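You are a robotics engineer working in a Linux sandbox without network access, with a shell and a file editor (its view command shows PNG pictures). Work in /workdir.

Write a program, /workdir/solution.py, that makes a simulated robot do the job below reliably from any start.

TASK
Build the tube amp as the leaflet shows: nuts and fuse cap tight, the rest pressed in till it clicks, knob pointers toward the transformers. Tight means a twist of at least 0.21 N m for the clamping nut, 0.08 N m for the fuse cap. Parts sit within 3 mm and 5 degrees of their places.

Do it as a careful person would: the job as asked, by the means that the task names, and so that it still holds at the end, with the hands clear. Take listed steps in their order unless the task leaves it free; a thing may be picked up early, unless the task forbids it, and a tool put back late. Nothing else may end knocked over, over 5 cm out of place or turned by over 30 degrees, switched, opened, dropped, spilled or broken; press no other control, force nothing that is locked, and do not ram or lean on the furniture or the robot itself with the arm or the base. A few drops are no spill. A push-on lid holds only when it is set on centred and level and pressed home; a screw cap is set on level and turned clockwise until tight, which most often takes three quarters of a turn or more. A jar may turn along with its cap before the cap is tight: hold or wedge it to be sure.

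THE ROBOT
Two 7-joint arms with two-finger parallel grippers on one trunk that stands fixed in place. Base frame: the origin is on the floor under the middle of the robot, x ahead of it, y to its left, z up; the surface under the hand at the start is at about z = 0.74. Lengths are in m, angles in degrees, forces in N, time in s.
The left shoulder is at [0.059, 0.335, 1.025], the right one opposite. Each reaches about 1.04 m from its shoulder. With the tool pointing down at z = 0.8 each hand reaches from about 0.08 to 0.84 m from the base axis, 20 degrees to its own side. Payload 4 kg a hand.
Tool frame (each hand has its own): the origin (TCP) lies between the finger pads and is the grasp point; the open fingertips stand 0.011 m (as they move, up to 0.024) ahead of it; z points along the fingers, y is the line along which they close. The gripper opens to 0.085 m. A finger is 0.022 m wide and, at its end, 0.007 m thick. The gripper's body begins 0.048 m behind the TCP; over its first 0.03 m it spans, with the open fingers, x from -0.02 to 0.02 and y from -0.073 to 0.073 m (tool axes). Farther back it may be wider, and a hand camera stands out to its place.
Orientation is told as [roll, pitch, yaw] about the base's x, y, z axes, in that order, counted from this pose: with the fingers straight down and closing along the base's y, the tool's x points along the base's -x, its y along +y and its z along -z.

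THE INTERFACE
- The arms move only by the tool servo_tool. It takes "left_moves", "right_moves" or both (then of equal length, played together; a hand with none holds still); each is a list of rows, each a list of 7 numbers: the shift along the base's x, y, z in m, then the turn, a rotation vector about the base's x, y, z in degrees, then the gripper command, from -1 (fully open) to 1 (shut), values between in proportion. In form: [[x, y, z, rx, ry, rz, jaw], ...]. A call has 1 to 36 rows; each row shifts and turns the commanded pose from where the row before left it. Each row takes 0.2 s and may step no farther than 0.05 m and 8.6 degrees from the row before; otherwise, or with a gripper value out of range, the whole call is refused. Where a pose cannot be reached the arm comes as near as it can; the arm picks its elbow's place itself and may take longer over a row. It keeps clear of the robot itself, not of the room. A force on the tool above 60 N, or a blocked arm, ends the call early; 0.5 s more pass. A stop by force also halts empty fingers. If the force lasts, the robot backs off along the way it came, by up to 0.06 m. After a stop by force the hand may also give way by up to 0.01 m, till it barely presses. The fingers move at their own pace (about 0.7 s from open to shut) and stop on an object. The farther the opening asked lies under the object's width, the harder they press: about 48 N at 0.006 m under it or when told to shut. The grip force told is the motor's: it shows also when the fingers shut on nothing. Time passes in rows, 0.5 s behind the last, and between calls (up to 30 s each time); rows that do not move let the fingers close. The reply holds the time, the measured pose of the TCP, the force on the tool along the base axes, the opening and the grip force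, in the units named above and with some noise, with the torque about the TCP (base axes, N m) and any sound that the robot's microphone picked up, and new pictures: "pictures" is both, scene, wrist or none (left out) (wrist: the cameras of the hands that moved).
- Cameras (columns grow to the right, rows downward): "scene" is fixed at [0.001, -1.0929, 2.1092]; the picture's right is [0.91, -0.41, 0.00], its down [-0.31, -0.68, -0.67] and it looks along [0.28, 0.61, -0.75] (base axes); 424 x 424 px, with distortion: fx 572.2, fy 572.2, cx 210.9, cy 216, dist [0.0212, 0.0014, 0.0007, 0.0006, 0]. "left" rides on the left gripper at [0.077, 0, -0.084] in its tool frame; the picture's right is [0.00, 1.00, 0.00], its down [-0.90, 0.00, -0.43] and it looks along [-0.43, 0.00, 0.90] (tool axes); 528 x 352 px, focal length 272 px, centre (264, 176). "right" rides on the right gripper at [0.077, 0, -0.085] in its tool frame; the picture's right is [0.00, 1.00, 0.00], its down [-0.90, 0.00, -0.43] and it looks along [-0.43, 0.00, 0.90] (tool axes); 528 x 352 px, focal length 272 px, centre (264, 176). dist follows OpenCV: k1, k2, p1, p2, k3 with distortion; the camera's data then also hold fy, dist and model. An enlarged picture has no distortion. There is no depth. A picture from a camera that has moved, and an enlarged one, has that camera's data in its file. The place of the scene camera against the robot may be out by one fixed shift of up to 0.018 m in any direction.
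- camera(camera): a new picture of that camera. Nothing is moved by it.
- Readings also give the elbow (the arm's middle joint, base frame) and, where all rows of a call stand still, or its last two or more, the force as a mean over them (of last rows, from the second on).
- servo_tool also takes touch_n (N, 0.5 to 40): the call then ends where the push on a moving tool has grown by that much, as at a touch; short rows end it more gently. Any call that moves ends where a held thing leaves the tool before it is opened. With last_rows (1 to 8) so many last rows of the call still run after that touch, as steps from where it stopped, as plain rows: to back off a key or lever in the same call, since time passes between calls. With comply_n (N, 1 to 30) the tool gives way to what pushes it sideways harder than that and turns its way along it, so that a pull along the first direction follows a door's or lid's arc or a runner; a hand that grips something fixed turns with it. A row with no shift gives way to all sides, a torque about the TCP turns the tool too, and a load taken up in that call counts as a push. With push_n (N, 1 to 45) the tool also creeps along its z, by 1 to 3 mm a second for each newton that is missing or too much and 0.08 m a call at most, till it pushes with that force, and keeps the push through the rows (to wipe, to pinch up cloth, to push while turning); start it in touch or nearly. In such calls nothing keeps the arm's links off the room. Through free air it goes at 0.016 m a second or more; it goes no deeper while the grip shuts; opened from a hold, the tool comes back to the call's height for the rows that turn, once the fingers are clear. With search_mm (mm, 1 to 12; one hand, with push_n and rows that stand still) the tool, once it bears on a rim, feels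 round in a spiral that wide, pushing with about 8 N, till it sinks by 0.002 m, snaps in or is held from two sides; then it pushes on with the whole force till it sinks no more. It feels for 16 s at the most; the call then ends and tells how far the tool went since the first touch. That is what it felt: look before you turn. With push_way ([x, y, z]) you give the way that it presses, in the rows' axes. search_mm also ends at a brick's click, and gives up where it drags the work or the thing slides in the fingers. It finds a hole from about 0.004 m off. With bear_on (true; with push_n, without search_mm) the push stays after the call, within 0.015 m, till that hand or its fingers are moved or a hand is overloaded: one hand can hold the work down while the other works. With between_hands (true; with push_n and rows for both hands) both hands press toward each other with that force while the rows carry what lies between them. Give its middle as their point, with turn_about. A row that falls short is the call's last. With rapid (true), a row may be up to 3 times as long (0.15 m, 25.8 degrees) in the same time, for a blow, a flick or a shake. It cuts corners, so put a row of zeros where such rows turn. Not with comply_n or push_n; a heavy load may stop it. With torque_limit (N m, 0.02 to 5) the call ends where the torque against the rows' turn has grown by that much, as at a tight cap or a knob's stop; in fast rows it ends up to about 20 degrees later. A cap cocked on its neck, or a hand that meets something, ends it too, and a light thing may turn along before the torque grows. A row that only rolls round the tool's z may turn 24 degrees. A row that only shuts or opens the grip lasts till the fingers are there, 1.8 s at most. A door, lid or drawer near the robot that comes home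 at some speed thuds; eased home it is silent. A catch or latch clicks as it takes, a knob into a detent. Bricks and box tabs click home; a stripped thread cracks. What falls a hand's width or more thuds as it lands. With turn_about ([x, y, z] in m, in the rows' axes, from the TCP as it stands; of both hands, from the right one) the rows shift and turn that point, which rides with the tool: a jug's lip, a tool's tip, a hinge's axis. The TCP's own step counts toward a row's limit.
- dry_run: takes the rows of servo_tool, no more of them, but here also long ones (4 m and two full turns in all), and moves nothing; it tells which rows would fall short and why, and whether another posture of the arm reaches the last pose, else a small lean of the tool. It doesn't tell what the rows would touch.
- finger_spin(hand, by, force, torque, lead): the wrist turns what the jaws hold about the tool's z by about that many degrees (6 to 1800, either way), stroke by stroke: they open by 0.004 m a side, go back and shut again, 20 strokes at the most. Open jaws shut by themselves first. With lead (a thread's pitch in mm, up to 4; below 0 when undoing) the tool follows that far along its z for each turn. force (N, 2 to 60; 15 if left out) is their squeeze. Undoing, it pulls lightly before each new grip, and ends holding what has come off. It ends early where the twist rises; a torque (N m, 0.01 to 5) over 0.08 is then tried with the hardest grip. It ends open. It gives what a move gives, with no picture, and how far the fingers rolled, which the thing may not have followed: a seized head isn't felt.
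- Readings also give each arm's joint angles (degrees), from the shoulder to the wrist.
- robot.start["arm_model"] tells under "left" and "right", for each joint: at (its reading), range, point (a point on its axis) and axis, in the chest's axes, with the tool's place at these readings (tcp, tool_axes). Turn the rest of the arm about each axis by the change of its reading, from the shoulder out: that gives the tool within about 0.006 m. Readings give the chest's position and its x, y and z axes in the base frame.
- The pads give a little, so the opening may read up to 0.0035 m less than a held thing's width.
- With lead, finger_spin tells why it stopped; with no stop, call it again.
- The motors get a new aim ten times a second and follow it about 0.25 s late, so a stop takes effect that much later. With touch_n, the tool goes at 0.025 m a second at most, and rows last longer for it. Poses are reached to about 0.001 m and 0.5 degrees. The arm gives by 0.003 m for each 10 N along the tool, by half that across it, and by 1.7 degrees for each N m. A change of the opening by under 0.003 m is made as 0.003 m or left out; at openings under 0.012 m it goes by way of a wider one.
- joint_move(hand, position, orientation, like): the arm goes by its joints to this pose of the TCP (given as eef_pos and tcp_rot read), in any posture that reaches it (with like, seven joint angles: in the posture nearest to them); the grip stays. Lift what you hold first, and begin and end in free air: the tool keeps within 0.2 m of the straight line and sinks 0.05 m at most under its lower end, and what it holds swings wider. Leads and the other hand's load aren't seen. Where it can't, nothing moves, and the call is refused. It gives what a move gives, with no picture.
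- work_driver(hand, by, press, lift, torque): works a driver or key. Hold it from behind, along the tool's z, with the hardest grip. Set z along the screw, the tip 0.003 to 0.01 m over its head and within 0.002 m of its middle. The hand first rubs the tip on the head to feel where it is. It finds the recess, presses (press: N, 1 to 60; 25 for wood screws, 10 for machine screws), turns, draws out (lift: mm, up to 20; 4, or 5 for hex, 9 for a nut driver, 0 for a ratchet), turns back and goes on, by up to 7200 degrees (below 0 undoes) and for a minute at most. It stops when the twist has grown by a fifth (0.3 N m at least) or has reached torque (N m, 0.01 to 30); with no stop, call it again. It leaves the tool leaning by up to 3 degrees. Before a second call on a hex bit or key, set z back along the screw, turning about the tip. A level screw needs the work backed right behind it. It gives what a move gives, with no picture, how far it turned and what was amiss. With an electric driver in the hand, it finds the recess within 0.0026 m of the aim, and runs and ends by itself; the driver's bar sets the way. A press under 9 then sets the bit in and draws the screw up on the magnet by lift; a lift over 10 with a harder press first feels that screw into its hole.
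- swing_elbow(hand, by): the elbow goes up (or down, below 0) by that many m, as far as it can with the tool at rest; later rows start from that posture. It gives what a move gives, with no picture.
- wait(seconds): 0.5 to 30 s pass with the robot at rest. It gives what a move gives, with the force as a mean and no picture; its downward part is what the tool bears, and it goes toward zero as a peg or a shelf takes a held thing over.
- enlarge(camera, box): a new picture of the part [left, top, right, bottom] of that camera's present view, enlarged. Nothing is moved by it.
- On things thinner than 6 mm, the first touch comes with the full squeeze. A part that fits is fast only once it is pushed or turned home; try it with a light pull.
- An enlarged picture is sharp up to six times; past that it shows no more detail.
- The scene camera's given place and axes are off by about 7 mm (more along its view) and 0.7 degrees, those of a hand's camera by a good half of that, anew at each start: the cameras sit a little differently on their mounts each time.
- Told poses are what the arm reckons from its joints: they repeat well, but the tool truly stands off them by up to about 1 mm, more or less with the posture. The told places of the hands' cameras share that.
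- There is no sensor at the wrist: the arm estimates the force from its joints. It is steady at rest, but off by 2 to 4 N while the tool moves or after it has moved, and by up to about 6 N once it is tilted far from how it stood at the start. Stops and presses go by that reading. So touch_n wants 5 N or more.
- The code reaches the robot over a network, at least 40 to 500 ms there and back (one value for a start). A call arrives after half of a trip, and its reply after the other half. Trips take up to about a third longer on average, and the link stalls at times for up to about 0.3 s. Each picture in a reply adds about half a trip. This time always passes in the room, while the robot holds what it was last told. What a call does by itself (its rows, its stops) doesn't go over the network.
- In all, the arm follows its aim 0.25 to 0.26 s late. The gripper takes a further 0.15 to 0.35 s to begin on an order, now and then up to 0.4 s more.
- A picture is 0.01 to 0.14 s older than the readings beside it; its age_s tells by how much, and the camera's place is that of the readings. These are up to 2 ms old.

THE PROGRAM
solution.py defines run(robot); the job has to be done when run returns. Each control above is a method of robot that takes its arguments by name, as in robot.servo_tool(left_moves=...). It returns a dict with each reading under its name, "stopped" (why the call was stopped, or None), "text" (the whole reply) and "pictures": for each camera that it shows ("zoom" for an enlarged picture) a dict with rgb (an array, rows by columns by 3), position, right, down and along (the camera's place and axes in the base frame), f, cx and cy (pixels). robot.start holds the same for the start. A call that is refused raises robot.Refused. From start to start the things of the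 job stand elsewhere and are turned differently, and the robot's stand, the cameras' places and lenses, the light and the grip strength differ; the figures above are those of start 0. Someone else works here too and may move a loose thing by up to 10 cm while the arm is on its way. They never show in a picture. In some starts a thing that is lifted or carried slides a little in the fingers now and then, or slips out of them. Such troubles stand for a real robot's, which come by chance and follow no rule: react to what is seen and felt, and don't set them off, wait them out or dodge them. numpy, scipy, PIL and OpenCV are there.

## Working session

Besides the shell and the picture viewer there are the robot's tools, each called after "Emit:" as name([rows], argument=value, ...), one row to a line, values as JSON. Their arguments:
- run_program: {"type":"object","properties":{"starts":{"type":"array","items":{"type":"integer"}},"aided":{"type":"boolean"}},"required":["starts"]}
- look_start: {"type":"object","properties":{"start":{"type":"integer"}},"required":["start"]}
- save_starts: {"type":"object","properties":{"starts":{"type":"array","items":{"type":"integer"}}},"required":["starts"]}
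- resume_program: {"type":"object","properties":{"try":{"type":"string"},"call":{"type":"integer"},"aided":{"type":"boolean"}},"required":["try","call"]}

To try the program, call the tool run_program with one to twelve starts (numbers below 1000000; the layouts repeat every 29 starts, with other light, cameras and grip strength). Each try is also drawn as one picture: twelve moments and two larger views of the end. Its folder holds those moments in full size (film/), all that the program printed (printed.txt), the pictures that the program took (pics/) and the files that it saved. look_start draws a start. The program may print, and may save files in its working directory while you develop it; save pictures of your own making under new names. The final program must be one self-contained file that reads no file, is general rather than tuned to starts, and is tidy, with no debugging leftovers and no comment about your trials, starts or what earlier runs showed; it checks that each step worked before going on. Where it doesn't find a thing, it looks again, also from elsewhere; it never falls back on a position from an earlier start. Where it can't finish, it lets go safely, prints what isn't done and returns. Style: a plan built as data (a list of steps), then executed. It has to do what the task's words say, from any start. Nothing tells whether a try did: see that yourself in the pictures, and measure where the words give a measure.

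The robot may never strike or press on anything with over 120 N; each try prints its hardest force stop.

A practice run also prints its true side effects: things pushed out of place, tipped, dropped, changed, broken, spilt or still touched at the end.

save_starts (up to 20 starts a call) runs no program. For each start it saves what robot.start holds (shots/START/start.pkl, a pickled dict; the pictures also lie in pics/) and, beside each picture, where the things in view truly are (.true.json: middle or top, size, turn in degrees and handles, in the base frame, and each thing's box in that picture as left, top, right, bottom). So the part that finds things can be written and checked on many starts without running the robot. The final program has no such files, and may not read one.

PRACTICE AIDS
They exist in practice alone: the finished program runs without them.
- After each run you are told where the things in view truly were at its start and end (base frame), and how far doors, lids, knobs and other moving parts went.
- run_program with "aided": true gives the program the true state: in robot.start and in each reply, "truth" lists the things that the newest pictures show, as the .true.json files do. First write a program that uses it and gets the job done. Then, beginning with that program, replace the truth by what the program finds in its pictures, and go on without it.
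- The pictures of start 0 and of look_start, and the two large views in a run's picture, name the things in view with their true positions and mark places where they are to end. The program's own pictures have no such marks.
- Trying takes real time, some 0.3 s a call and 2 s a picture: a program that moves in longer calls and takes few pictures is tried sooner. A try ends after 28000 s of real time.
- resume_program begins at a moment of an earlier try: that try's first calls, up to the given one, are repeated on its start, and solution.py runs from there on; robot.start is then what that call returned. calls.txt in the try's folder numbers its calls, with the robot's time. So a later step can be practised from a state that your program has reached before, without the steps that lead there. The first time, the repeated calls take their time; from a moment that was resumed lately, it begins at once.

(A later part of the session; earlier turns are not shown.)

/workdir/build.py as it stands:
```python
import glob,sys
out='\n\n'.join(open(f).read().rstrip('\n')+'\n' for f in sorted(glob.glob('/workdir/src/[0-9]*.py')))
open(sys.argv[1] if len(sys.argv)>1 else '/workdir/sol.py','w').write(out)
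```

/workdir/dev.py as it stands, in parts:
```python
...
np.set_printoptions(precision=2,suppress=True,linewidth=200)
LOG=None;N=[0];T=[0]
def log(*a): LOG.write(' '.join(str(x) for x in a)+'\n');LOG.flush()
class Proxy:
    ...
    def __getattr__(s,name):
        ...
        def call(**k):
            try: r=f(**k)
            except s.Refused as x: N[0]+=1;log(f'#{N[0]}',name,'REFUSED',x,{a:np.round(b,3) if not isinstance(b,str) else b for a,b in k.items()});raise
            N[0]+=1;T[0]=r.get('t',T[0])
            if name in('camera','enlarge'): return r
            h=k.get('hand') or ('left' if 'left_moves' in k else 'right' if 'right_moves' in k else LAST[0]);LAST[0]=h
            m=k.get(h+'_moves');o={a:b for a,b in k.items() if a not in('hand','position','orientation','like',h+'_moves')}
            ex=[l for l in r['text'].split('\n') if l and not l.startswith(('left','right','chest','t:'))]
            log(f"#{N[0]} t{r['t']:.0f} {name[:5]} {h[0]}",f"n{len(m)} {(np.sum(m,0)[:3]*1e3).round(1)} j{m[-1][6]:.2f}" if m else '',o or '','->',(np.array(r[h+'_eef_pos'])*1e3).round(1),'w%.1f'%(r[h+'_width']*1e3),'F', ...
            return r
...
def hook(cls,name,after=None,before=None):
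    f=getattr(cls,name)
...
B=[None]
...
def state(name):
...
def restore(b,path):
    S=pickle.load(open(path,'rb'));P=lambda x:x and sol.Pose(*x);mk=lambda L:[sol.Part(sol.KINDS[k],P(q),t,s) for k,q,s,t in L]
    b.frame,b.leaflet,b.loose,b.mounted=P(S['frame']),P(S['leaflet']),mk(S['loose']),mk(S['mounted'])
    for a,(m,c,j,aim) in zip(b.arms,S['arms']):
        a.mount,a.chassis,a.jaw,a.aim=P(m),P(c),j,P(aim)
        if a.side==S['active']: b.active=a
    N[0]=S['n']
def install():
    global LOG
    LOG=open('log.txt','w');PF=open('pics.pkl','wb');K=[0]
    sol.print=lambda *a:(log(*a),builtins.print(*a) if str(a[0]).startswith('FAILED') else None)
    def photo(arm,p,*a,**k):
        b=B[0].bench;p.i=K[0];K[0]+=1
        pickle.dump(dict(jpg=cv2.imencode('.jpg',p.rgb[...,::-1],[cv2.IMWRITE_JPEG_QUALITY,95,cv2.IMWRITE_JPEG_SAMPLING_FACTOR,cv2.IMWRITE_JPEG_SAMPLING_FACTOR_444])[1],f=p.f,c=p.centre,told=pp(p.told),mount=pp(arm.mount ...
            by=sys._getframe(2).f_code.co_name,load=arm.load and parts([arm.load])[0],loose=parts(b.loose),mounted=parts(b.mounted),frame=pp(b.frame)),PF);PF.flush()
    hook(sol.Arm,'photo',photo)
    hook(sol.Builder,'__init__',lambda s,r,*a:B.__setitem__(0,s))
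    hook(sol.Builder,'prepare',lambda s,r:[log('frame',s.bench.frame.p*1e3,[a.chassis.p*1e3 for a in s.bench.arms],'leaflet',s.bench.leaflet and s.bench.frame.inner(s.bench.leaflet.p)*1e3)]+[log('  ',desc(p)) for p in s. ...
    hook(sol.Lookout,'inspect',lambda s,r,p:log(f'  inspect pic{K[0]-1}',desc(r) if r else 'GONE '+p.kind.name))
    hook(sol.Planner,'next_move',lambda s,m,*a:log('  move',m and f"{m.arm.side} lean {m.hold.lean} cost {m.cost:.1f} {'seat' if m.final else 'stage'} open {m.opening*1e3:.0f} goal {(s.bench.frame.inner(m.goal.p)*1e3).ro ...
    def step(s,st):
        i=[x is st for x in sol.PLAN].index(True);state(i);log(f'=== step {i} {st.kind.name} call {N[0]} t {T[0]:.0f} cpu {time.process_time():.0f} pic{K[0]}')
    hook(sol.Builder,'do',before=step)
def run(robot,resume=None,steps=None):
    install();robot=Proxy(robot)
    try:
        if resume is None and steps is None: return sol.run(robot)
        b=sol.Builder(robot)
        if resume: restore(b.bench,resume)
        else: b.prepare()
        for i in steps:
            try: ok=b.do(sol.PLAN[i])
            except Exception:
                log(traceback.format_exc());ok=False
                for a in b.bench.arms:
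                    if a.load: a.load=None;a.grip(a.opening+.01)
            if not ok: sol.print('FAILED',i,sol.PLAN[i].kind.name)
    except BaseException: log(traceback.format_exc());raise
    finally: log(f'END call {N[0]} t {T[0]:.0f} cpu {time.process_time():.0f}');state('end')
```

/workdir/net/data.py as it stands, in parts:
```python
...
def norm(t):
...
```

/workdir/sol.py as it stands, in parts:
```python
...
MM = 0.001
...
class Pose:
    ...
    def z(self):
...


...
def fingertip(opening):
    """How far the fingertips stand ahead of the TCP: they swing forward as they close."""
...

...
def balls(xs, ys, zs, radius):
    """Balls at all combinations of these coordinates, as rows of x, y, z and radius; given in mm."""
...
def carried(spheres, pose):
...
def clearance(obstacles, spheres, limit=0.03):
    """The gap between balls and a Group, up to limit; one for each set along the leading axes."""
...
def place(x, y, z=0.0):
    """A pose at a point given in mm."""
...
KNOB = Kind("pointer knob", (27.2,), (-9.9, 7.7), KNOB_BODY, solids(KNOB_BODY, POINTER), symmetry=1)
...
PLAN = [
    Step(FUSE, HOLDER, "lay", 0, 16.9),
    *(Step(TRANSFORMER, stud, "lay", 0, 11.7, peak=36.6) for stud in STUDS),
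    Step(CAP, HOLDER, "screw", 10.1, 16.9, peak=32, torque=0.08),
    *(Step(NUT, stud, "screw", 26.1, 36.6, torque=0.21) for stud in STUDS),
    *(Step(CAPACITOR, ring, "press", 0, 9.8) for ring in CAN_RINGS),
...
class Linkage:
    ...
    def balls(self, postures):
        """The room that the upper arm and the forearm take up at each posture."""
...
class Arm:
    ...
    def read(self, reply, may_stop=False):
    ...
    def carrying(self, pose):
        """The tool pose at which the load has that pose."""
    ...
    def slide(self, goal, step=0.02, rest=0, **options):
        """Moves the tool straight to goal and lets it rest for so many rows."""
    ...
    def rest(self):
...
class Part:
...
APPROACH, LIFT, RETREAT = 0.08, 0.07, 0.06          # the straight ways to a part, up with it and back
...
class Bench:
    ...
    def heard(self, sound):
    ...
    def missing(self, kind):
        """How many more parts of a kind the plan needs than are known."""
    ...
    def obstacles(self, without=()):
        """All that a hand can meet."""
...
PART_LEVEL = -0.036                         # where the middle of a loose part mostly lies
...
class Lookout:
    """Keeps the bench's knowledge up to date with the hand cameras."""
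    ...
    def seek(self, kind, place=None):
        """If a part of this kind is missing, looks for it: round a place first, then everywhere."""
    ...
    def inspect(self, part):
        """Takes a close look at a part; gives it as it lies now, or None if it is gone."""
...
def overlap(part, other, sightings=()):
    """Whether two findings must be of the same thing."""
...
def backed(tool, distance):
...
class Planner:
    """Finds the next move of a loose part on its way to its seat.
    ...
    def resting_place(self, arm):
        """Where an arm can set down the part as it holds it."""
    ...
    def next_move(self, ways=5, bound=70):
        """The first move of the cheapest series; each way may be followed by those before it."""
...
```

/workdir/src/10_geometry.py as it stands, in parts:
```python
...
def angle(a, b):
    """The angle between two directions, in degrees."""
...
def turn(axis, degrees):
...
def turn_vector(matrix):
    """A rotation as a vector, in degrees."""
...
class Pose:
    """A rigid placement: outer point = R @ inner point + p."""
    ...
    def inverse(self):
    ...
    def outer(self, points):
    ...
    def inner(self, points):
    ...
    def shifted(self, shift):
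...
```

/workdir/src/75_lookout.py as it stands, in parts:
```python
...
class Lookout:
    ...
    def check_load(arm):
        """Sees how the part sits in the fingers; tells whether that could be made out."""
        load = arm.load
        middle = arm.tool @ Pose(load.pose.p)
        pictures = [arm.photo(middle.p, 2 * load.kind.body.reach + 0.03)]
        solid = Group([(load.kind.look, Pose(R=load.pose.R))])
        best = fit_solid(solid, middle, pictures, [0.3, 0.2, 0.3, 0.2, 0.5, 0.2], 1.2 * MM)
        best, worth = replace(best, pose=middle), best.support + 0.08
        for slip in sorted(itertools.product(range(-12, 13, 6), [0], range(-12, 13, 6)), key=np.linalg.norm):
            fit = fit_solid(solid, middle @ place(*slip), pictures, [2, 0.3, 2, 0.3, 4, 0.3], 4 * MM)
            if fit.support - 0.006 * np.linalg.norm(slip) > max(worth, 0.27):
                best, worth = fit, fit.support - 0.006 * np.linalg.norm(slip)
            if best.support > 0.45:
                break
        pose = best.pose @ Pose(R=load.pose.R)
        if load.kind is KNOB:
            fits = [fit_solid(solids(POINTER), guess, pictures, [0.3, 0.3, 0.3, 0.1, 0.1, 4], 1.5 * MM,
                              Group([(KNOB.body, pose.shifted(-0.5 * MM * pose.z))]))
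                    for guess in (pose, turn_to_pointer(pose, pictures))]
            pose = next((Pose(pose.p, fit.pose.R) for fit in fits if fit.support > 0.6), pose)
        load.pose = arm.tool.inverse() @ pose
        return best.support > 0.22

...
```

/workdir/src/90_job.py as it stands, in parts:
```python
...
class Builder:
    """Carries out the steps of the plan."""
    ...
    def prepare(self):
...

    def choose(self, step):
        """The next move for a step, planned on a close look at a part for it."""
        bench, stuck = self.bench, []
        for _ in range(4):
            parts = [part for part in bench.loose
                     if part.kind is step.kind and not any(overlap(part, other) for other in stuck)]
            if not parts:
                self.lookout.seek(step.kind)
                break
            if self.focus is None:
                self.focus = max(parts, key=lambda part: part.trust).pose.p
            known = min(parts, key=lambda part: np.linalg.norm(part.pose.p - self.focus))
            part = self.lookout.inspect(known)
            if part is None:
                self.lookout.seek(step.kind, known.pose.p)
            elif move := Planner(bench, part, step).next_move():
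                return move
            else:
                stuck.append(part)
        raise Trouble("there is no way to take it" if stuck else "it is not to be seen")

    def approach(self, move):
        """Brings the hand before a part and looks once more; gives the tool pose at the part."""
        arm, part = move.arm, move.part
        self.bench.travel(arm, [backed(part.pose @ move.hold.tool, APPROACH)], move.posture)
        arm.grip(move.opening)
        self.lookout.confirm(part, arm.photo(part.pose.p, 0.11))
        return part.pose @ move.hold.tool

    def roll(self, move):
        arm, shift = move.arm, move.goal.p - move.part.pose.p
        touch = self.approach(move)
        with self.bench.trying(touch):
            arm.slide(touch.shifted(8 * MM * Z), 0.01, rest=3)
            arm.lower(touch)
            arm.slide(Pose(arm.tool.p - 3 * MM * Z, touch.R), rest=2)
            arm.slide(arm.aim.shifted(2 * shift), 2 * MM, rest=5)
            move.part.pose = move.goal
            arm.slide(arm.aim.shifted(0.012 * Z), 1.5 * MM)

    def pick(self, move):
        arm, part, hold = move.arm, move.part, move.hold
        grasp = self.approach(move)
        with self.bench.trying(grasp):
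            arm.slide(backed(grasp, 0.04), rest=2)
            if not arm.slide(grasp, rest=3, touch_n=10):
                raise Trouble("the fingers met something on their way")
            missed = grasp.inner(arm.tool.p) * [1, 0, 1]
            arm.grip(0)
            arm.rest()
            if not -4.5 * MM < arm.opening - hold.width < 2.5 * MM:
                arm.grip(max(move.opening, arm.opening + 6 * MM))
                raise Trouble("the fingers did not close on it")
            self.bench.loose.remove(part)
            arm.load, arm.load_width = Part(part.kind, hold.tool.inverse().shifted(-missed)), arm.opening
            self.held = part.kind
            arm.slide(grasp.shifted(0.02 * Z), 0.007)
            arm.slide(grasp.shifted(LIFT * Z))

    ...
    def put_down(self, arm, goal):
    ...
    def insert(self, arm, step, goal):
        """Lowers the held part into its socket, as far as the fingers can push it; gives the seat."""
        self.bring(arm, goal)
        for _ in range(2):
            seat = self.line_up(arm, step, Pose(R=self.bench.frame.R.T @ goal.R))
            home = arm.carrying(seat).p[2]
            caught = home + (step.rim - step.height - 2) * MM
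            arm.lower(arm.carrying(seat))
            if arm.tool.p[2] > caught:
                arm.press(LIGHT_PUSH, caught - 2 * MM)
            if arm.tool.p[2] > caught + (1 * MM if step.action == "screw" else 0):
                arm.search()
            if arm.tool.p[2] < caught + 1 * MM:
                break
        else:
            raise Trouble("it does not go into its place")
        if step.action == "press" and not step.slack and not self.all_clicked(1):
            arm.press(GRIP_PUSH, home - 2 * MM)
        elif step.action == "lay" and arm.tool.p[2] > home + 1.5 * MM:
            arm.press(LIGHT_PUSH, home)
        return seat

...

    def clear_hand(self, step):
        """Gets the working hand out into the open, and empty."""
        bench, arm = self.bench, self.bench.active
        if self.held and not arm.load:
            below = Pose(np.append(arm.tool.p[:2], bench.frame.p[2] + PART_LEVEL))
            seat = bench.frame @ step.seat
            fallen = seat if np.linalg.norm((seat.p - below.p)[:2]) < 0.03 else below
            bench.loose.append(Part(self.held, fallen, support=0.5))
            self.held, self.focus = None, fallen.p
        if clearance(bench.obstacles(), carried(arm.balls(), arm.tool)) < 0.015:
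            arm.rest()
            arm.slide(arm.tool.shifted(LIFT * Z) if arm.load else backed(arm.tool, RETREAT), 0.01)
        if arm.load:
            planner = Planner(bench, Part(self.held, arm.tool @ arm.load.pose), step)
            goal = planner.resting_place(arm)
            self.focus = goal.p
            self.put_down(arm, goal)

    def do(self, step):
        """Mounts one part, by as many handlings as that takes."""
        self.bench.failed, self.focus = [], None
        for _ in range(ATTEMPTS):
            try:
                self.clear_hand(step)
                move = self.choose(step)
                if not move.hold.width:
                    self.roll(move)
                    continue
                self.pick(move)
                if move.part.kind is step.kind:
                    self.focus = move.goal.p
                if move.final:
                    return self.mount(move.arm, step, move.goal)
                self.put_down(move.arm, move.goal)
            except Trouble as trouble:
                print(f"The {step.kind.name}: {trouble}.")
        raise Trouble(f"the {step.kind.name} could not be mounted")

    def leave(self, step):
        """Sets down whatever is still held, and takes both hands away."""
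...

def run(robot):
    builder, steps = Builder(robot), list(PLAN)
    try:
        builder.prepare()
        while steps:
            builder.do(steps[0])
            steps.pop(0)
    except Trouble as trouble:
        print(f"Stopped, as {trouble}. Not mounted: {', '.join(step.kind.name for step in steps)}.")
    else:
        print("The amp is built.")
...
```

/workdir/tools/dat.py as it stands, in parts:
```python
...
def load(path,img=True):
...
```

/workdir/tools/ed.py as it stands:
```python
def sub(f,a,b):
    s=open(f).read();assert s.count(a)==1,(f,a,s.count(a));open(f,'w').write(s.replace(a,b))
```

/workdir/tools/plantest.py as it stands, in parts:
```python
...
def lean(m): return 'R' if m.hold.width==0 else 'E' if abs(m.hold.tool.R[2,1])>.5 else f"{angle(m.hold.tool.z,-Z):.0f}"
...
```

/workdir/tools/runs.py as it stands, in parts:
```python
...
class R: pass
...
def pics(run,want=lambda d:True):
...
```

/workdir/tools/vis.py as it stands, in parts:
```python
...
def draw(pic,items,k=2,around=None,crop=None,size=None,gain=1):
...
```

```bash
cd /workdir && python3 - <<'E'
import sys;sys.path.insert(0,'tools')
from ed import sub
f='src/90_job.py'
s=open(f).read()
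a=s.index('    def choose(');b=s.index('    def approach(')
s=s[:a]+'''    def choose(self, step):
        """The next move for a step, planned on a close look at a part for it; None if there is none."""
        bench, stuck = self.bench, []
        for _ in range(5):
            parts = [part for part in bench.loose
                     if part.kind is step.kind and not any(overlap(part, other) for other in stuck)]
            if not parts:
                self.lookout.seek(step.kind)
                stuck = []
                continue
            if self.focus is None:
                self.focus = max(parts, key=lambda part: part.trust).pose.p
            known = min(parts, key=lambda part: np.linalg.norm(part.pose.p - self.focus))
            part = self.lookout.inspect(known)
            if part is None:
                self.lookout.seek(step.kind, known.pose.p)
            elif move := Planner(bench, part, step).next_move():
                return move
            else:
                stuck.append(part)
        return None

'''+s[b:]
open(f,'w').write(s)
sub(f,'''            arm.slide(arm.aim.shifted(0.012 * Z), 1.5 * MM)
''','''            arm.slide(arm.aim.shifted(0.01 * Z), 1.5 * MM)
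            arm.slide(touch.shifted(LIFT * Z))
''')
sub(f,'''touch_n=10):
                raise''','''touch_n=10):
                arm.slide(backed(grasp, APPROACH), 0.01)
                raise''')
sub(f,'''arm.opening + 6 * MM))
''','''arm.opening + 6 * MM))
                arm.slide(backed(grasp, APPROACH), 0.01)
''')
sub(f,'''(step.rim - step.height - 2) * MM
''','''(step.rim - step.height - (1 if step.action == "screw" else 2)) * MM
''')
sub(f,'''caught + (1 * MM if step.action == "screw" else 0):''','caught:')
sub(f,'''< caught + 1 * MM:''','<= caught:')
s=open(f).read()
a=s.index('    def clear_hand(');b=s.index('    def do(')
s=s[:a]+'''    def clear_hand(self, step):
        """Gets the working hand out into the open, and empty."""
        bench, arm, room = self.bench, self.bench.active, 8 * MM
        if arm.load:
            with contextlib.suppress(Trouble):
                arm.rest()
        if self.held and not arm.load:
            below = Pose(np.append(arm.tool.p[:2], bench.frame.p[2] + PART_LEVEL))
            seat = bench.frame @ step.seat
            fallen = seat if np.linalg.norm((seat.p - below.p)[:2]) < 0.03 else below
            bench.loose.append(Part(self.held, fallen, trust=1, support=0.5))
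            self.held, self.focus, room = None, fallen.p, 0.025
        if clearance(bench.obstacles(), carried(arm.balls(), arm.tool)) < room:
            arm.slide(arm.tool.shifted(LIFT * Z), 0.01)
        if arm.load:
            goal = Planner(bench, Part(self.held, arm.tool @ arm.load.pose), step).resting_place(arm)
            self.focus = goal.p
            self.put_down(arm, goal)

'''+s[b:]
open(f,'w').write(s)
sub(f,'''                move = self.choose(step)
''','''                move = self.choose(step)
                if move is None:
                    break
''')
f='dev.py'
s=open(f).read()
a=s.index("    hook(sol.Planner,'next_move'");b=s.index('    def step(s,st)')
s=s[:a]+'''    lean=lambda m:'roll' if m.hold.width==0 else 'ends' if abs(m.hold.tool.R[2,1])>.5 else f"{sol.angle(m.hold.tool.z,-sol.Z):.0f}"
    hook(sol.Builder,'choose',lambda s,m,*a:log('  move',m and f"{m.part.kind.name} {m.arm.side} lean {lean(m)} cost {m.cost:.1f} {'seat' if m.final else 'stage'} open {m.opening*1e3:.0f} goal {(s.bench.frame.inner(m.goal.p)*1e3).round()} up {m.goal.z[2]:.0f} cpu {time.process_time():.0f}"))
    hook(sol.Lookout,'survey',lambda s,r,t,*a:log(f'  survey {len(t)} pics {len(r)} missing',{k.name:s.bench.missing(k) for k in sol.KINDS if s.bench.missing(k)}))
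    FITS=[];fs,fp,cl=sol.fit_solid,sol.fit_part,sol.Lookout.check_load
    def fit_solid(*a,**k): r=fs(*a,**k);FITS.append(r);del FITS[:-40];return r
    def fit_part(kind,guess,*a,**k):
        r=fp(kind,guess,*a,**k);f=sys._getframe(1)
        if f.f_code.co_name=='check_seat':
            o=f.f_locals['seat'].inverse()@r.pose;log(f'  seen pic{K[0]-1}',(o.p*1e3).round(1),f'tilt {sol.angle(o.z,sol.Z):.1f} spin {sol.turn_vector(o.R)[2]:.1f} sup {r.support:.2f}')
        return r
    def check_load(arm):
        FITS.clear();p=arm.load.pose;r=cl(arm);q=arm.load.pose
        log(f'  load pic{K[0]-1}',r,[round(f.support,2) for f in FITS[:4]],len(FITS),((q.p-p.p)*1e3).round(1),sol.turn_vector(q.R@p.R.T).round(1));return r
    sol.fit_solid,sol.fit_part,sol.Lookout.check_load=fit_solid,fit_part,staticmethod(check_load)
    hook(sol.Lookout,'check_chassis',lambda s,r,arm,st:log(f'  chassis {FITS[-1].support:.2f}',arm.chassis.inner(r.p)*1e3))
    hook(sol.Builder,'line_up',lambda s,r,arm,*a:log('  home',(arm.carrying(r).p*1e3).round(1)))
    hook(sol.Builder,'press_top',before=lambda s,p,*a:log('  top',p.kind.name,(p.pose.outer((p.kind.top+sol.fingertip(0))*sol.Z)*1e3).round(1)))
'''+s[b:]
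a=s.index('def run(robot')
s=s[:a]+'''def run(robot,resume=None,steps=None):
    install();robot=Proxy(robot)
    try:
        if resume is None and steps is None: return sol.run(robot)
        b=sol.Builder(robot)
        if resume: restore(b.bench,resume)
        else: b.prepare()
        for i in steps:
            try: b.do(sol.PLAN[i])
            except Exception:
                log(traceback.format_exc());sol.print('FAILED',i,sol.PLAN[i].kind.name);b.leave(sol.PLAN[i])
        b.leave(sol.PLAN[-1])
    except BaseException: log(traceback.format_exc());raise
    finally: log(f'END call {N[0]} t {T[0]:.0f} cpu {time.process_time():.0f} real {time.time()-T0:.0f} snaps',B[0].bench.heard('snap'),B[0].bench.heard('pop'));state('end')
'''
s=s.replace("LOG=None;N=[0];T=[0]","LOG=None;N=[0];T=[0];T0=time.time()")
s=s.replace("('left','right','chest','t:'))]","('left','right','chest','t:','stops so far'))]")
s=s.replace("            if name in('camera','enlarge'): return r","            if name in('camera','enlarge'):\n                if 'heard' in r['text']: log('  photo',r['text'][r['text'].index('heard'):][:40])\n                return r")
s=s.replace("    N[0]=S['n']","    N[0]=S['n'];b.arms[0].sounds=['snap']*sum(p.kind in sol.PRESSED for p in b.mounted);b.arms[1].sounds=[]")
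s=s.replace("startswith('FAILED')","startswith(('FAILED','Stopped','The amp'))")
s=s.replace("pic{K[0]}')","pic{K[0]} real {time.time()-T0:.0f}')")
open(f,'w').write(s)
E
python3 build.py; export OMP_NUM_THREADS=1 OPENBLAS_NUM_THREADS=1; cat > /tmp/e.py <<'E'
import sys;sys.path.insert(0,'/workdir/tools')
from runs import *
rng=np.random.default_rng(0)
class A: pass
for run in ('015_start4','015_start8','015_start25'):
    for P in pics(run,lambda d:d['by']=='check_load'):
        out=[];ref=None
        for k in range(3):
            a=A();a.tool=P.tool;a.photo=lambda *x:P
            pose=P.load.pose if k==0 else Pose(ref.p+rng.uniform(-9,9,3)*MM*[1,0,1],turn(Y,rng.uniform(-5,5))@ref.R@turn(Z,rng.uniform(-40,40)*(k-1)*(P.load.kind is KNOB)))
            a.load=Part(P.load.kind,pose);t=time.time();ok=Lookout.check_load(a)
            if k==0: ref=a.load.pose;out.append(f'{(ref.p-pose.p)*1e3} {turn_vector(ref.R@pose.R.T)}')
            else: out.append(f'{ok:d} {np.linalg.norm(pose.p-ref.p)*1e3:.0f}->{np.linalg.norm(a.load.pose.p-ref.p)*1e3:.1f}/{np.linalg.norm(turn_vector(ref.R@a.load.pose.R.T)):.1f}')
        print(run[4:],P.load.kind.name[:9],*out,f'{time.time()-t:.1f}s')
E
python3 /tmp/e.py
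```

```text
start4 fuse [-0. -0.  0.] [-0.  0. -0.] 1 9->1.9/1.7 1 9->0.8/1.0 0.1s
start4 ring tran [-0. -0.  0.] [-0. -0. -0.] 1 9->1.3/1.0 1 6->1.3/1.0 0.0s
start4 ring tran [-0.  0.  0.] [ 0. -0.  0.] 1 9->0.2/0.6 1 9->0.2/0.7 0.1s
start4 fuse cap [0. 0. 0.] [ 0.  0. -0.] 1 7->0.6/0.5 1 8->1.3/0.9 0.0s
start4 clamping  [ 0.  0. -0.] [ 0. -0. -0.] 1 2->0.7/0.2 1 7->0.7/0.1 0.1s
start4 clamping  [-0.  0. -0.] [ 0. -0. -0.] 1 9->0.8/4.8 1 8->0.8/0.5 0.0s
start4 can capac [ 1.72 -0.02  2.61] [ 0.03 -1.92 -0.03] 1 8->0.0/0.0 1 9->3.9/2.4 0.0s
start4 can capac [-0.  0. -0.] [ 0. -0. -0.] 1 3->0.9/0.2 1 9->3.8/5.1 0.0s
start4 lamp jewe [0. 0. 0.] [-0. -0.  0.] 1 5->0.4/2.3 1 9->3.0/2.4 0.0s
start4 bridging  [-0.  0. -0.] [ 0. -0. -0.] 1 12->1.3/1.3 1 12->4.4/6.0 0.1s
start4 bridging  [-0.  0. -0.] [-0. -0. -0.] 1 5->5.4/6.0 1 8->7.8/6.7 0.0s
start4 pointer k [0. 0. 0.] [-0.   -0.   -0.58] 1 4->0.6/0.4 1 8->0.7/0.9 0.1s
start4 pointer k [0. 0. 0.] [ 0.01  0.   -0.02] 1 9->1.9/1.2 1 7->0.8/1.2 0.1s
start4 small tub [1.36 0.05 2.41] [-0.03 -0.03  0.05] 1 6->1.1/0.4 1 3->0.5/0.0 0.0s
start4 small tub [-0.  0.  0.] [-0. -0. -0.] 1 6->3.3/1.7 1 9->1.5/0.3 0.0s
start4 tube shie [-0.99 -0.03 -0.57] [ 0.11  2.26 -0.07] 1 12->0.2/0.3 1 8->0.1/0.2 0.0s
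start4 tube shie [-2.43 -0.03  0.78] [-0.   -0.99 -0.  ] 1 2->0.4/0.0 1 7->1.0/0.0 0.0s
start4 power tub [-0.  0. -0.] [-0. -0.  0.] 1 4->0.5/0.4 1 10->0.5/0.4 0.1s
start4 power tub [ 0.  0. -0.] [ 0. -0.  0.] 1 9->1.3/0.2 1 10->1.1/0.5 0.1s
start4 rectifier [ 0.  0. -0.] [0. 0. 0.] 1 6->0.5/0.7 1 5->0.6/0.5 0.5s
start4 rectifier [ 0. -0. -0.] [ 0. -0. -0.] 1 4->0.4/0.5 1 8->0.3/0.3 0.1s
start8 fuse [-0.  0. -0.] [-0. -0.  0.] 1 10->4.5/3.4 1 2->2.0/4.1 0.0s
start8 ring tran [ 0. -0.  0.] [0. 0. 0.] 1 11->0.7/0.9 1 7->0.6/0.9 0.1s
start8 ring tran [ 0.  0. -0.] [ 0. -0.  0.] 1 4->0.7/1.0 1 6->0.6/0.9 0.0s
start8 fuse cap [-0.  0.  0.] [ 0. -0.  0.] 1 8->1.1/0.5 1 8->1.2/0.5 0.1s
start8 clamping  [-0.  0. -0.] [-0.  0. -0.] 1 9->9.5/7.6 1 8->0.9/0.8 0.1s
start8 clamping  [ 0.  0. -0.] [ 0. -0.  0.] 1 8->0.5/0.4 1 7->0.3/0.5 0.1s
start8 clamping  [ 0.  0. -0.] [-0.  0.  0.] 1 8->0.9/1.1 1 9->0.5/1.1 0.1s
start8 can capac [0. 0. 0.] [-0. -0.  0.] 1 7->2.1/3.7 1 6->0.5/0.1 0.0s
start8 can capac [-0. -0.  0.] [ 0. -0.  0.] 1 2->0.4/0.5 1 8->3.4/4.6 0.0s
start8 lamp jewe [-0.  0.  0.] [ 0.  0. -0.] 1 11->6.8/6.9 1 8->2.7/7.0 0.0s
start8 bridging  [-0.  0.  0.] [ 0. -0.  0.] 1 7->3.4/1.1 1 8->0.4/0.5 0.1s
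start8 pointer k [0. 0. 0.] [0.   0.   0.15] 1 7->0.9/0.3 1 4->0.8/2.2 0.1s
start8 pointer k [ 0. -0.  0.] [-1.29 -0.    0.74] 1 8->0.2/0.3 1 7->0.4/0.6 0.1s
start8 pointer k [ 0. -0.  0.] [0.   0.   0.43] 1 10->1.4/0.4 1 8->0.6/1.0 0.5s
start8 small tub [-0. -0. -0.] [-0. -0. -0.] 1 8->0.6/0.8 1 8->8.1/0.5 0.0s
start8 small tub [-0. -0.  0.] [ 0. -0.  0.] 1 6->1.4/4.3 1 10->4.2/2.1 0.1s
start8 tube shie [0. 0. 0.] [ 0. -0.  0.] 1 5->0.3/6.3 1 5->0.8/0.3 0.0s
start8 tube shie [-1.29 -0.06  0.95] [-0.01 -1.06 -0.  ] 1 12->1.0/0.0 1 6->2.5/5.1 0.0s
start8 power tub [0. 0. 0.] [ 0. -0. -0.] 1 7->1.4/0.7 1 9->0.5/0.0 0.1s
start8 power tub [ 0.  0. -0.] [ 0. -0.  0.] 1 9->1.3/0.2 1 11->1.3/0.2 0.1s
start8 rectifier [-0. -0.  0.] [-0. -0.  0.] 1 12->0.5/0.3 1 9->4.5/1.2 0.1s
start25 fuse [-0.  0.  0.] [ 0. -0.  0.] 1 5->8.3/2.3 1 5->8.0/2.2 0.0s
start25 ring tran [ 0.  0. -0.] [-0. -0.  0.] 1 4->0.7/0.1 1 4->0.6/0.1 0.0s
start25 ring tran [-0.  0. -0.] [ 0. -0.  0.] 1 9->0.3/0.7 1 6->0.4/0.8 0.1s
start25 fuse cap [-0.  0. -0.] [ 0. -0. -0.] 1 5->0.8/0.4 1 2->0.4/0.3 0.0s
start25 clamping  [ 0.  0. -0.] [-0. -0. -0.] 1 9->1.3/0.7 1 7->1.1/0.5 0.0s
start25 clamping  [-0. -0. -0.] [ 0. -0.  0.] 1 5->0.8/0.6 1 5->1.5/0.9 0.0s
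start25 can capac [0. 0. 0.] [0. 0. 0.] 1 3->0.9/0.8 1 4->0.7/0.8 0.0s
start25 can capac [2.59 0.06 0.17] [-0.03  0.62 -0.03] 1 3->0.1/0.0 1 9->1.8/3.4 0.0s
start25 lamp jewe [ 0.  0. -0.] [-0. -0. -0.] 1 11->6.7/0.7 1 8->3.3/6.6 0.0s
start25 bridging  [-0. -0. -0.] [ 0.  0. -0.] 1 6->4.5/7.6 1 9->3.9/8.0 0.0s
start25 pointer k [ 0. -0. -0.] [-0.    0.    0.09] 1 7->0.1/0.2 1 6->0.7/0.3 0.1s
start25 pointer k [-0.  0. -0.] [-0.    0.   -0.11] 1 11->0.4/0.8 1 5->0.3/1.2 0.1s
start25 small tub [ 0. -0.  0.] [ 0. -0.  0.] 1 7->1.5/2.4 1 8->5.2/1.4 0.0s
start25 small tub [ 0. -0. -0.] [-0. -0.  0.] 1 4->1.9/2.6 1 6->2.3/1.3 0.1s
start25 small tub [-0.  0. -0.] [0. 0. 0.] 1 6->1.2/0.3 1 10->2.4/0.3 0.2s
start25 tube shie [ 0.  0. -0.] [-0. -0.  0.] 1 6->0.5/0.4 1 4->0.7/0.1 0.0s
start25 tube shie [-0. -0. -0.] [-0. -0.  0.] 1 8->0.6/0.2 1 9->0.6/0.7 0.1s
start25 power tub [-0. -0. -0.] [0. 0. 0.] 1 10->0.8/0.3 1 3->0.8/0.4 0.0s
start25 power tub [ 0. -0.  0.] [-0. -0.  0.] 1 9->9.5/3.5 1 3->1.8/0.6 0.0s
start25 rectifier [-0.  0.  0.] [ 0.  0. -0.] 1 7->0.2/0.0 1 5->1.2/3.1 0.0s
```

```bash
cd /workdir && python3 - <<'E'
f='src/75_lookout.py'
s=open(f).read()
a=s.index('        best = fit_solid(solid, middle, pictures, [0.3');b=s.index('        pose = best.pose @ Pose(R=load')
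s=s[:a]+'''        slips = list(itertools.product(range(-12, 13, 4), [0], range(-12, 13, 4)))
        fits = [fit_solid(solid, middle @ place(*slip), pictures, [2, 0.3, 2, 0.3, 4, 0.3], 4 * MM)
                for slip in slips]
        worths = [fit.support - 8 * np.linalg.norm(fit.pose.p - middle.p) for fit in fits]
        best = fit_solid(solid, fits[np.argmax(worths)].pose, pictures, [1, 0.1, 1, 0.1, 2, 0.1], 2 * MM)
        unmoved = fit_solid(solid, middle, pictures, [0.3, 0.2, 0.3, 0.2, 0.5, 0.2], 1.2 * MM)
        if max(worths) < max(unmoved.support + 0.06, 0.25):
            best = replace(unmoved, pose=middle)
'''+s[b:]
open(f,'w').write(s)
E
python3 build.py; export OMP_NUM_THREADS=1 OPENBLAS_NUM_THREADS=1; python3 /tmp/e.py | sed 's/-0\. / 0. /g; s/-0\.]/ 0.]/g; s/  */ /g'
```

```text
start4 fuse [-1.22 -0.45 1.15] [-0.15 -0.3 0. ] 1 9->20.7/4.7 1 9->4.4/2.2 0.7s
start4 ring tran [ 0. 0. 0.] [ 0. 0. 0.] 1 9->1.5/1.2 1 6->1.5/1.2 1.0s
start4 ring tran [ 0. 0. 0.] [ 0. 0. 0.] 1 9->0.3/0.7 1 9->0.3/0.7 1.1s
start4 fuse cap [0. 0. 0.] [ 0. 0. 0.] 1 7->0.8/0.7 1 8->0.8/0.7 0.8s
start4 clamping [ 0. 0. 0.] [ 0. 0. 0.] 1 2->0.8/0.3 1 7->0.8/0.3 1.0s
start4 clamping [ 0. 0. 0.] [ 0. 0. 0.] 1 9->0.3/0.8 1 8->0.3/0.8 1.0s
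start4 can capac [ 1.77 -0.02 2.63] [ 0.03 -1.83 -0.03] 1 8->0.0/0.0 1 9->0.0/0.0 0.7s
start4 can capac [ 0. 0. 0.] [ 0. 0. 0.] 1 3->0.8/0.1 1 9->0.8/0.1 0.8s
start4 lamp jewe [0. 0. 0.] [ 0. 0. 0.] 1 5->1.4/3.9 1 9->1.3/1.7 0.7s
start4 bridging [ 0. 0. 0.] [ 0. 0. 0.] 1 12->0.8/1.1 1 12->0.6/1.0 0.7s
start4 bridging [ 0. 0. 0.] [ 0. 0. 0.] 1 5->1.0/4.8 1 8->1.2/0.5 0.7s
start4 pointer k [0. 0. 0.] [ 0. 0. -0.58] 1 4->0.5/0.5 1 8->0.5/0.8 0.9s
start4 pointer k [0. 0. 0.] [ 0.01 0. -0.02] 1 9->0.5/0.7 1 7->0.2/1.2 0.9s
start4 small tub [1.34 0.06 2.52] [-0.03 -0.13 0.05] 1 6->0.0/0.1 1 3->0.0/0.1 0.9s
start4 small tub [ 0. 0. 0.] [ 0. 0. 0.] 1 6->1.0/0.4 1 9->1.0/0.6 0.9s
start4 tube shie [-1.01 -0.04 -0.59] [ 0.11 2.32 -0.07] 1 12->0.0/0.1 1 8->0.0/0.1 0.5s
start4 tube shie [-1.52 -0.03 2.64] [-0.02 2.95 -0.02] 1 2->2.6/5.4 1 7->2.6/5.3 0.6s
start4 power tub [ 0. 0. 0.] [ 0. 0. 0.] 1 4->0.7/0.3 1 10->0.5/0.4 0.9s
start4 power tub [ 0. 0. 0.] [ 0. 0. 0.] 1 9->0.7/0.5 1 10->0.6/0.7 0.9s
start4 rectifier [ 0. 0. 0.] [0. 0. 0.] 1 6->0.5/0.6 1 5->0.5/0.6 1.0s
start4 rectifier [ 0. 0. 0.] [ 0. 0. 0.] 1 4->0.2/0.4 1 8->0.2/0.3 1.0s
start8 fuse [ 0. 0. 0.] [ 0. 0. 0.] 1 10->4.3/2.3 1 2->4.4/2.2 0.7s
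start8 ring tran [ 0. 0. 0.] [0. 0. 0.] 1 11->0.5/0.8 1 7->0.5/0.8 1.1s
start8 ring tran [ 0. 0. 0.] [ 0. 0. 0.] 1 4->0.6/1.0 1 6->0.6/0.9 1.1s
start8 fuse cap [ 0. 0. 0.] [ 0. 0. 0.] 1 8->0.5/0.4 1 8->0.5/0.4 1.0s
start8 clamping [ 0. 0. 0.] [ 0. 0. 0.] 1 9->1.0/0.8 1 8->0.8/0.8 1.0s
start8 clamping [ 0. 0. 0.] [ 0. 0. 0.] 1 8->0.3/0.6 1 7->0.3/0.6 1.1s
start8 clamping [ 0. 0. 0.] [ 0. 0. 0.] 1 8->0.4/0.9 1 9->0.4/0.9 1.1s
start8 can capac [0. 0. 0.] [ 0. 0. 0.] 1 7->1.9/3.8 1 6->2.3/4.7 0.8s
start8 can capac [ 0. 0. 0.] [ 0. 0. 0.] 1 2->0.5/0.5 1 8->0.5/0.5 0.9s
start8 lamp jewe [ 0. 0. 0.] [ 0. 0. 0.] 1 11->1.9/1.0 1 8->1.8/6.4 0.7s
start8 bridging [ 0. 0. 0.] [ 0. 0. 0.] 1 7->1.3/1.1 1 8->1.5/0.3 0.7s
start8 pointer k [0. 0. 0.] [0. 0. 0.15] 1 7->0.5/0.3 1 4->0.4/2.2 0.9s
start8 pointer k [ 0. 0. 0.] [-1.29 0. 0.74] 1 8->0.2/0.3 1 7->0.4/0.7 0.9s
start8 pointer k [ 0. 0. 0.] [0. 0. 0.43] 1 10->0.4/0.4 1 8->0.5/1.0 0.9s
start8 small tub [ 0. 0. 0.] [ 0. 0. 0.] 1 8->0.9/0.5 1 8->2.3/1.2 1.0s
start8 small tub [ 0. 0. 0.] [ 0. 0. 0.] 1 6->1.6/4.3 1 10->1.0/2.3 0.8s
start8 tube shie [0. 0. 0.] [ 0. 0. 0.] 1 5->0.9/0.5 1 5->0.9/0.4 0.6s
start8 tube shie [ 0.01 -0.05 3.09] [-0.02 3.75 -0.02] 1 12->0.3/0.2 1 6->2.5/5.1 0.7s
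start8 power tub [0. 0. 0.] [ 0. 0. 0.] 1 7->0.4/0.3 1 9->0.6/0.3 1.0s
start8 power tub [ 0. 0. 0.] [ 0. 0. 0.] 1 9->1.4/0.2 1 11->1.5/0.2 0.9s
start8 rectifier [ 0. 0. 0.] [ 0. 0. 0.] 1 12->0.3/0.2 1 9->0.3/0.2 1.0s
start25 fuse [ 0. 0. 0.] [ 0. 0. 0.] 1 5->7.6/2.4 1 5->7.3/2.2 0.8s
start25 ring tran [ 0. 0. 0.] [ 0. 0. 0.] 1 4->0.6/0.1 1 4->0.6/0.1 1.3s
start25 ring tran [ 0. 0. 0.] [ 0. 0. 0.] 1 9->0.4/0.8 1 6->0.5/0.9 1.2s
start25 fuse cap [ 0. 0. 0.] [ 0. 0. 0.] 1 5->0.5/0.4 1 2->0.4/0.4 0.9s
start25 clamping [ 0. 0. 0.] [ 0. 0. 0.] 1 9->0.7/0.4 1 7->0.8/0.4 1.0s
start25 clamping [ 0. 0. 0.] [ 0. 0. 0.] 1 5->1.2/0.9 1 5->1.3/0.9 1.0s
start25 can capac [0. 0. 0.] [0. 0. 0.] 1 3->0.9/1.0 1 4->0.9/1.0 0.7s
start25 can capac [2.68 0.06 0.11] [-0.03 0.63 -0.03] 1 3->2.0/4.4 1 9->1.6/3.6 0.7s
start25 lamp jewe [ 0. 0. 0.] [ 0. 0. 0.] 1 11->0.5/0.1 1 8->1.7/5.7 0.7s
start25 bridging [ 0. 0. 0.] [ 0. 0. 0.] 1 6->2.5/8.9 1 9->2.6/0.2 0.7s
start25 pointer k [ 0. 0. 0.] [ 0. 0. 0.09] 1 7->0.3/0.1 1 6->0.4/0.3 1.0s
start25 pointer k [ 0. 0. 0.] [ 0. 0. -0.11] 1 11->0.2/0.9 1 5->0.1/1.2 1.1s
start25 small tub [ 0. 0. 0.] [ 0. 0. 0.] 1 7->0.2/3.0 1 8->3.9/1.8 1.0s
start25 small tub [ 0. 0. 0.] [ 0. 0. 0.] 1 4->1.5/2.1 1 6->2.0/1.6 1.0s
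start25 small tub [ 0. 0. 0.] [0. 0. 0.] 1 6->1.3/0.2 1 10->1.8/0.1 1.0s
start25 tube shie [-0.11 -0.45 0.54] [ 0.05 -0.16 -0.05] 1 6->0.2/0.1 1 4->0.2/0.0 0.6s
start25 tube shie [ 0. 0. 0.] [ 0. 0. 0.] 1 8->0.5/0.5 1 9->1.4/1.1 0.9s
start25 power tub [ 0. 0. 0.] [0. 0. 0.] 1 10->0.8/0.3 1 3->0.8/0.3 0.9s
start25 power tub [ 0. 0. 0.] [ 0. 0. 0.] 1 9->1.0/0.5 1 3->0.5/0.4 0.9s
start25 rectifier [ 0. 0. 0.] [ 0. 0. 0.] 1 7->0.4/0.1 1 5->0.6/0.1 1.0s
```

```bash
cd /workdir; export OMP_NUM_THREADS=1 OPENBLAS_NUM_THREADS=1; cat > /tmp/e2.py <<'E'
import sys;sys.path.insert(0,'/workdir/tools')
from runs import *
class A: pass
ims=[]
for run,kind,j in (('015_start4',SHIELD,1),('015_start8',SHIELD,1),('015_start4',FUSE,0),('015_start25',FUSE,0),('015_start25',CAPACITOR,1),('015_start4',SHIELD,0)):
    P=[P for P in pics(run,lambda d:d['by']=='check_load') if P.load.kind is kind][j]
    a=A();a.tool=P.tool;a.photo=lambda *x:P;a.load=Part(kind,P.load.pose);Lookout.check_load(a)
    c=(P.tool.outer(P.load.pose.p),kind.body.reach+.008)
    ims+=[draw(P,[(kind.look,P.tool@q)],crop=c,size=400) for q in (P.load.pose,a.load.pose)]
    print(run,kind.name,angle(P.load.pose.z,-Z),P.load.pose.z)
cv2.imwrite('/tmp/a.png',np.vstack([np.hstack(ims[i:i+4]) for i in (0,4,8)]))
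E
python3 /tmp/e2.py
```

```text
015_start4 tube shield 45.0 [ 0.71  0.   -0.71]
015_start8 tube shield 45.0 [ 0.71  0.   -0.71]
015_start4 fuse 0.0 [ 0.  0. -1.]
015_start25 fuse 0.0 [ 0.  0. -1.]
015_start25 can capacitor 45.0 [ 0.71  0.   -0.71]
015_start4 tube shield 29.999999999999993 [-0.5   0.   -0.87]
```

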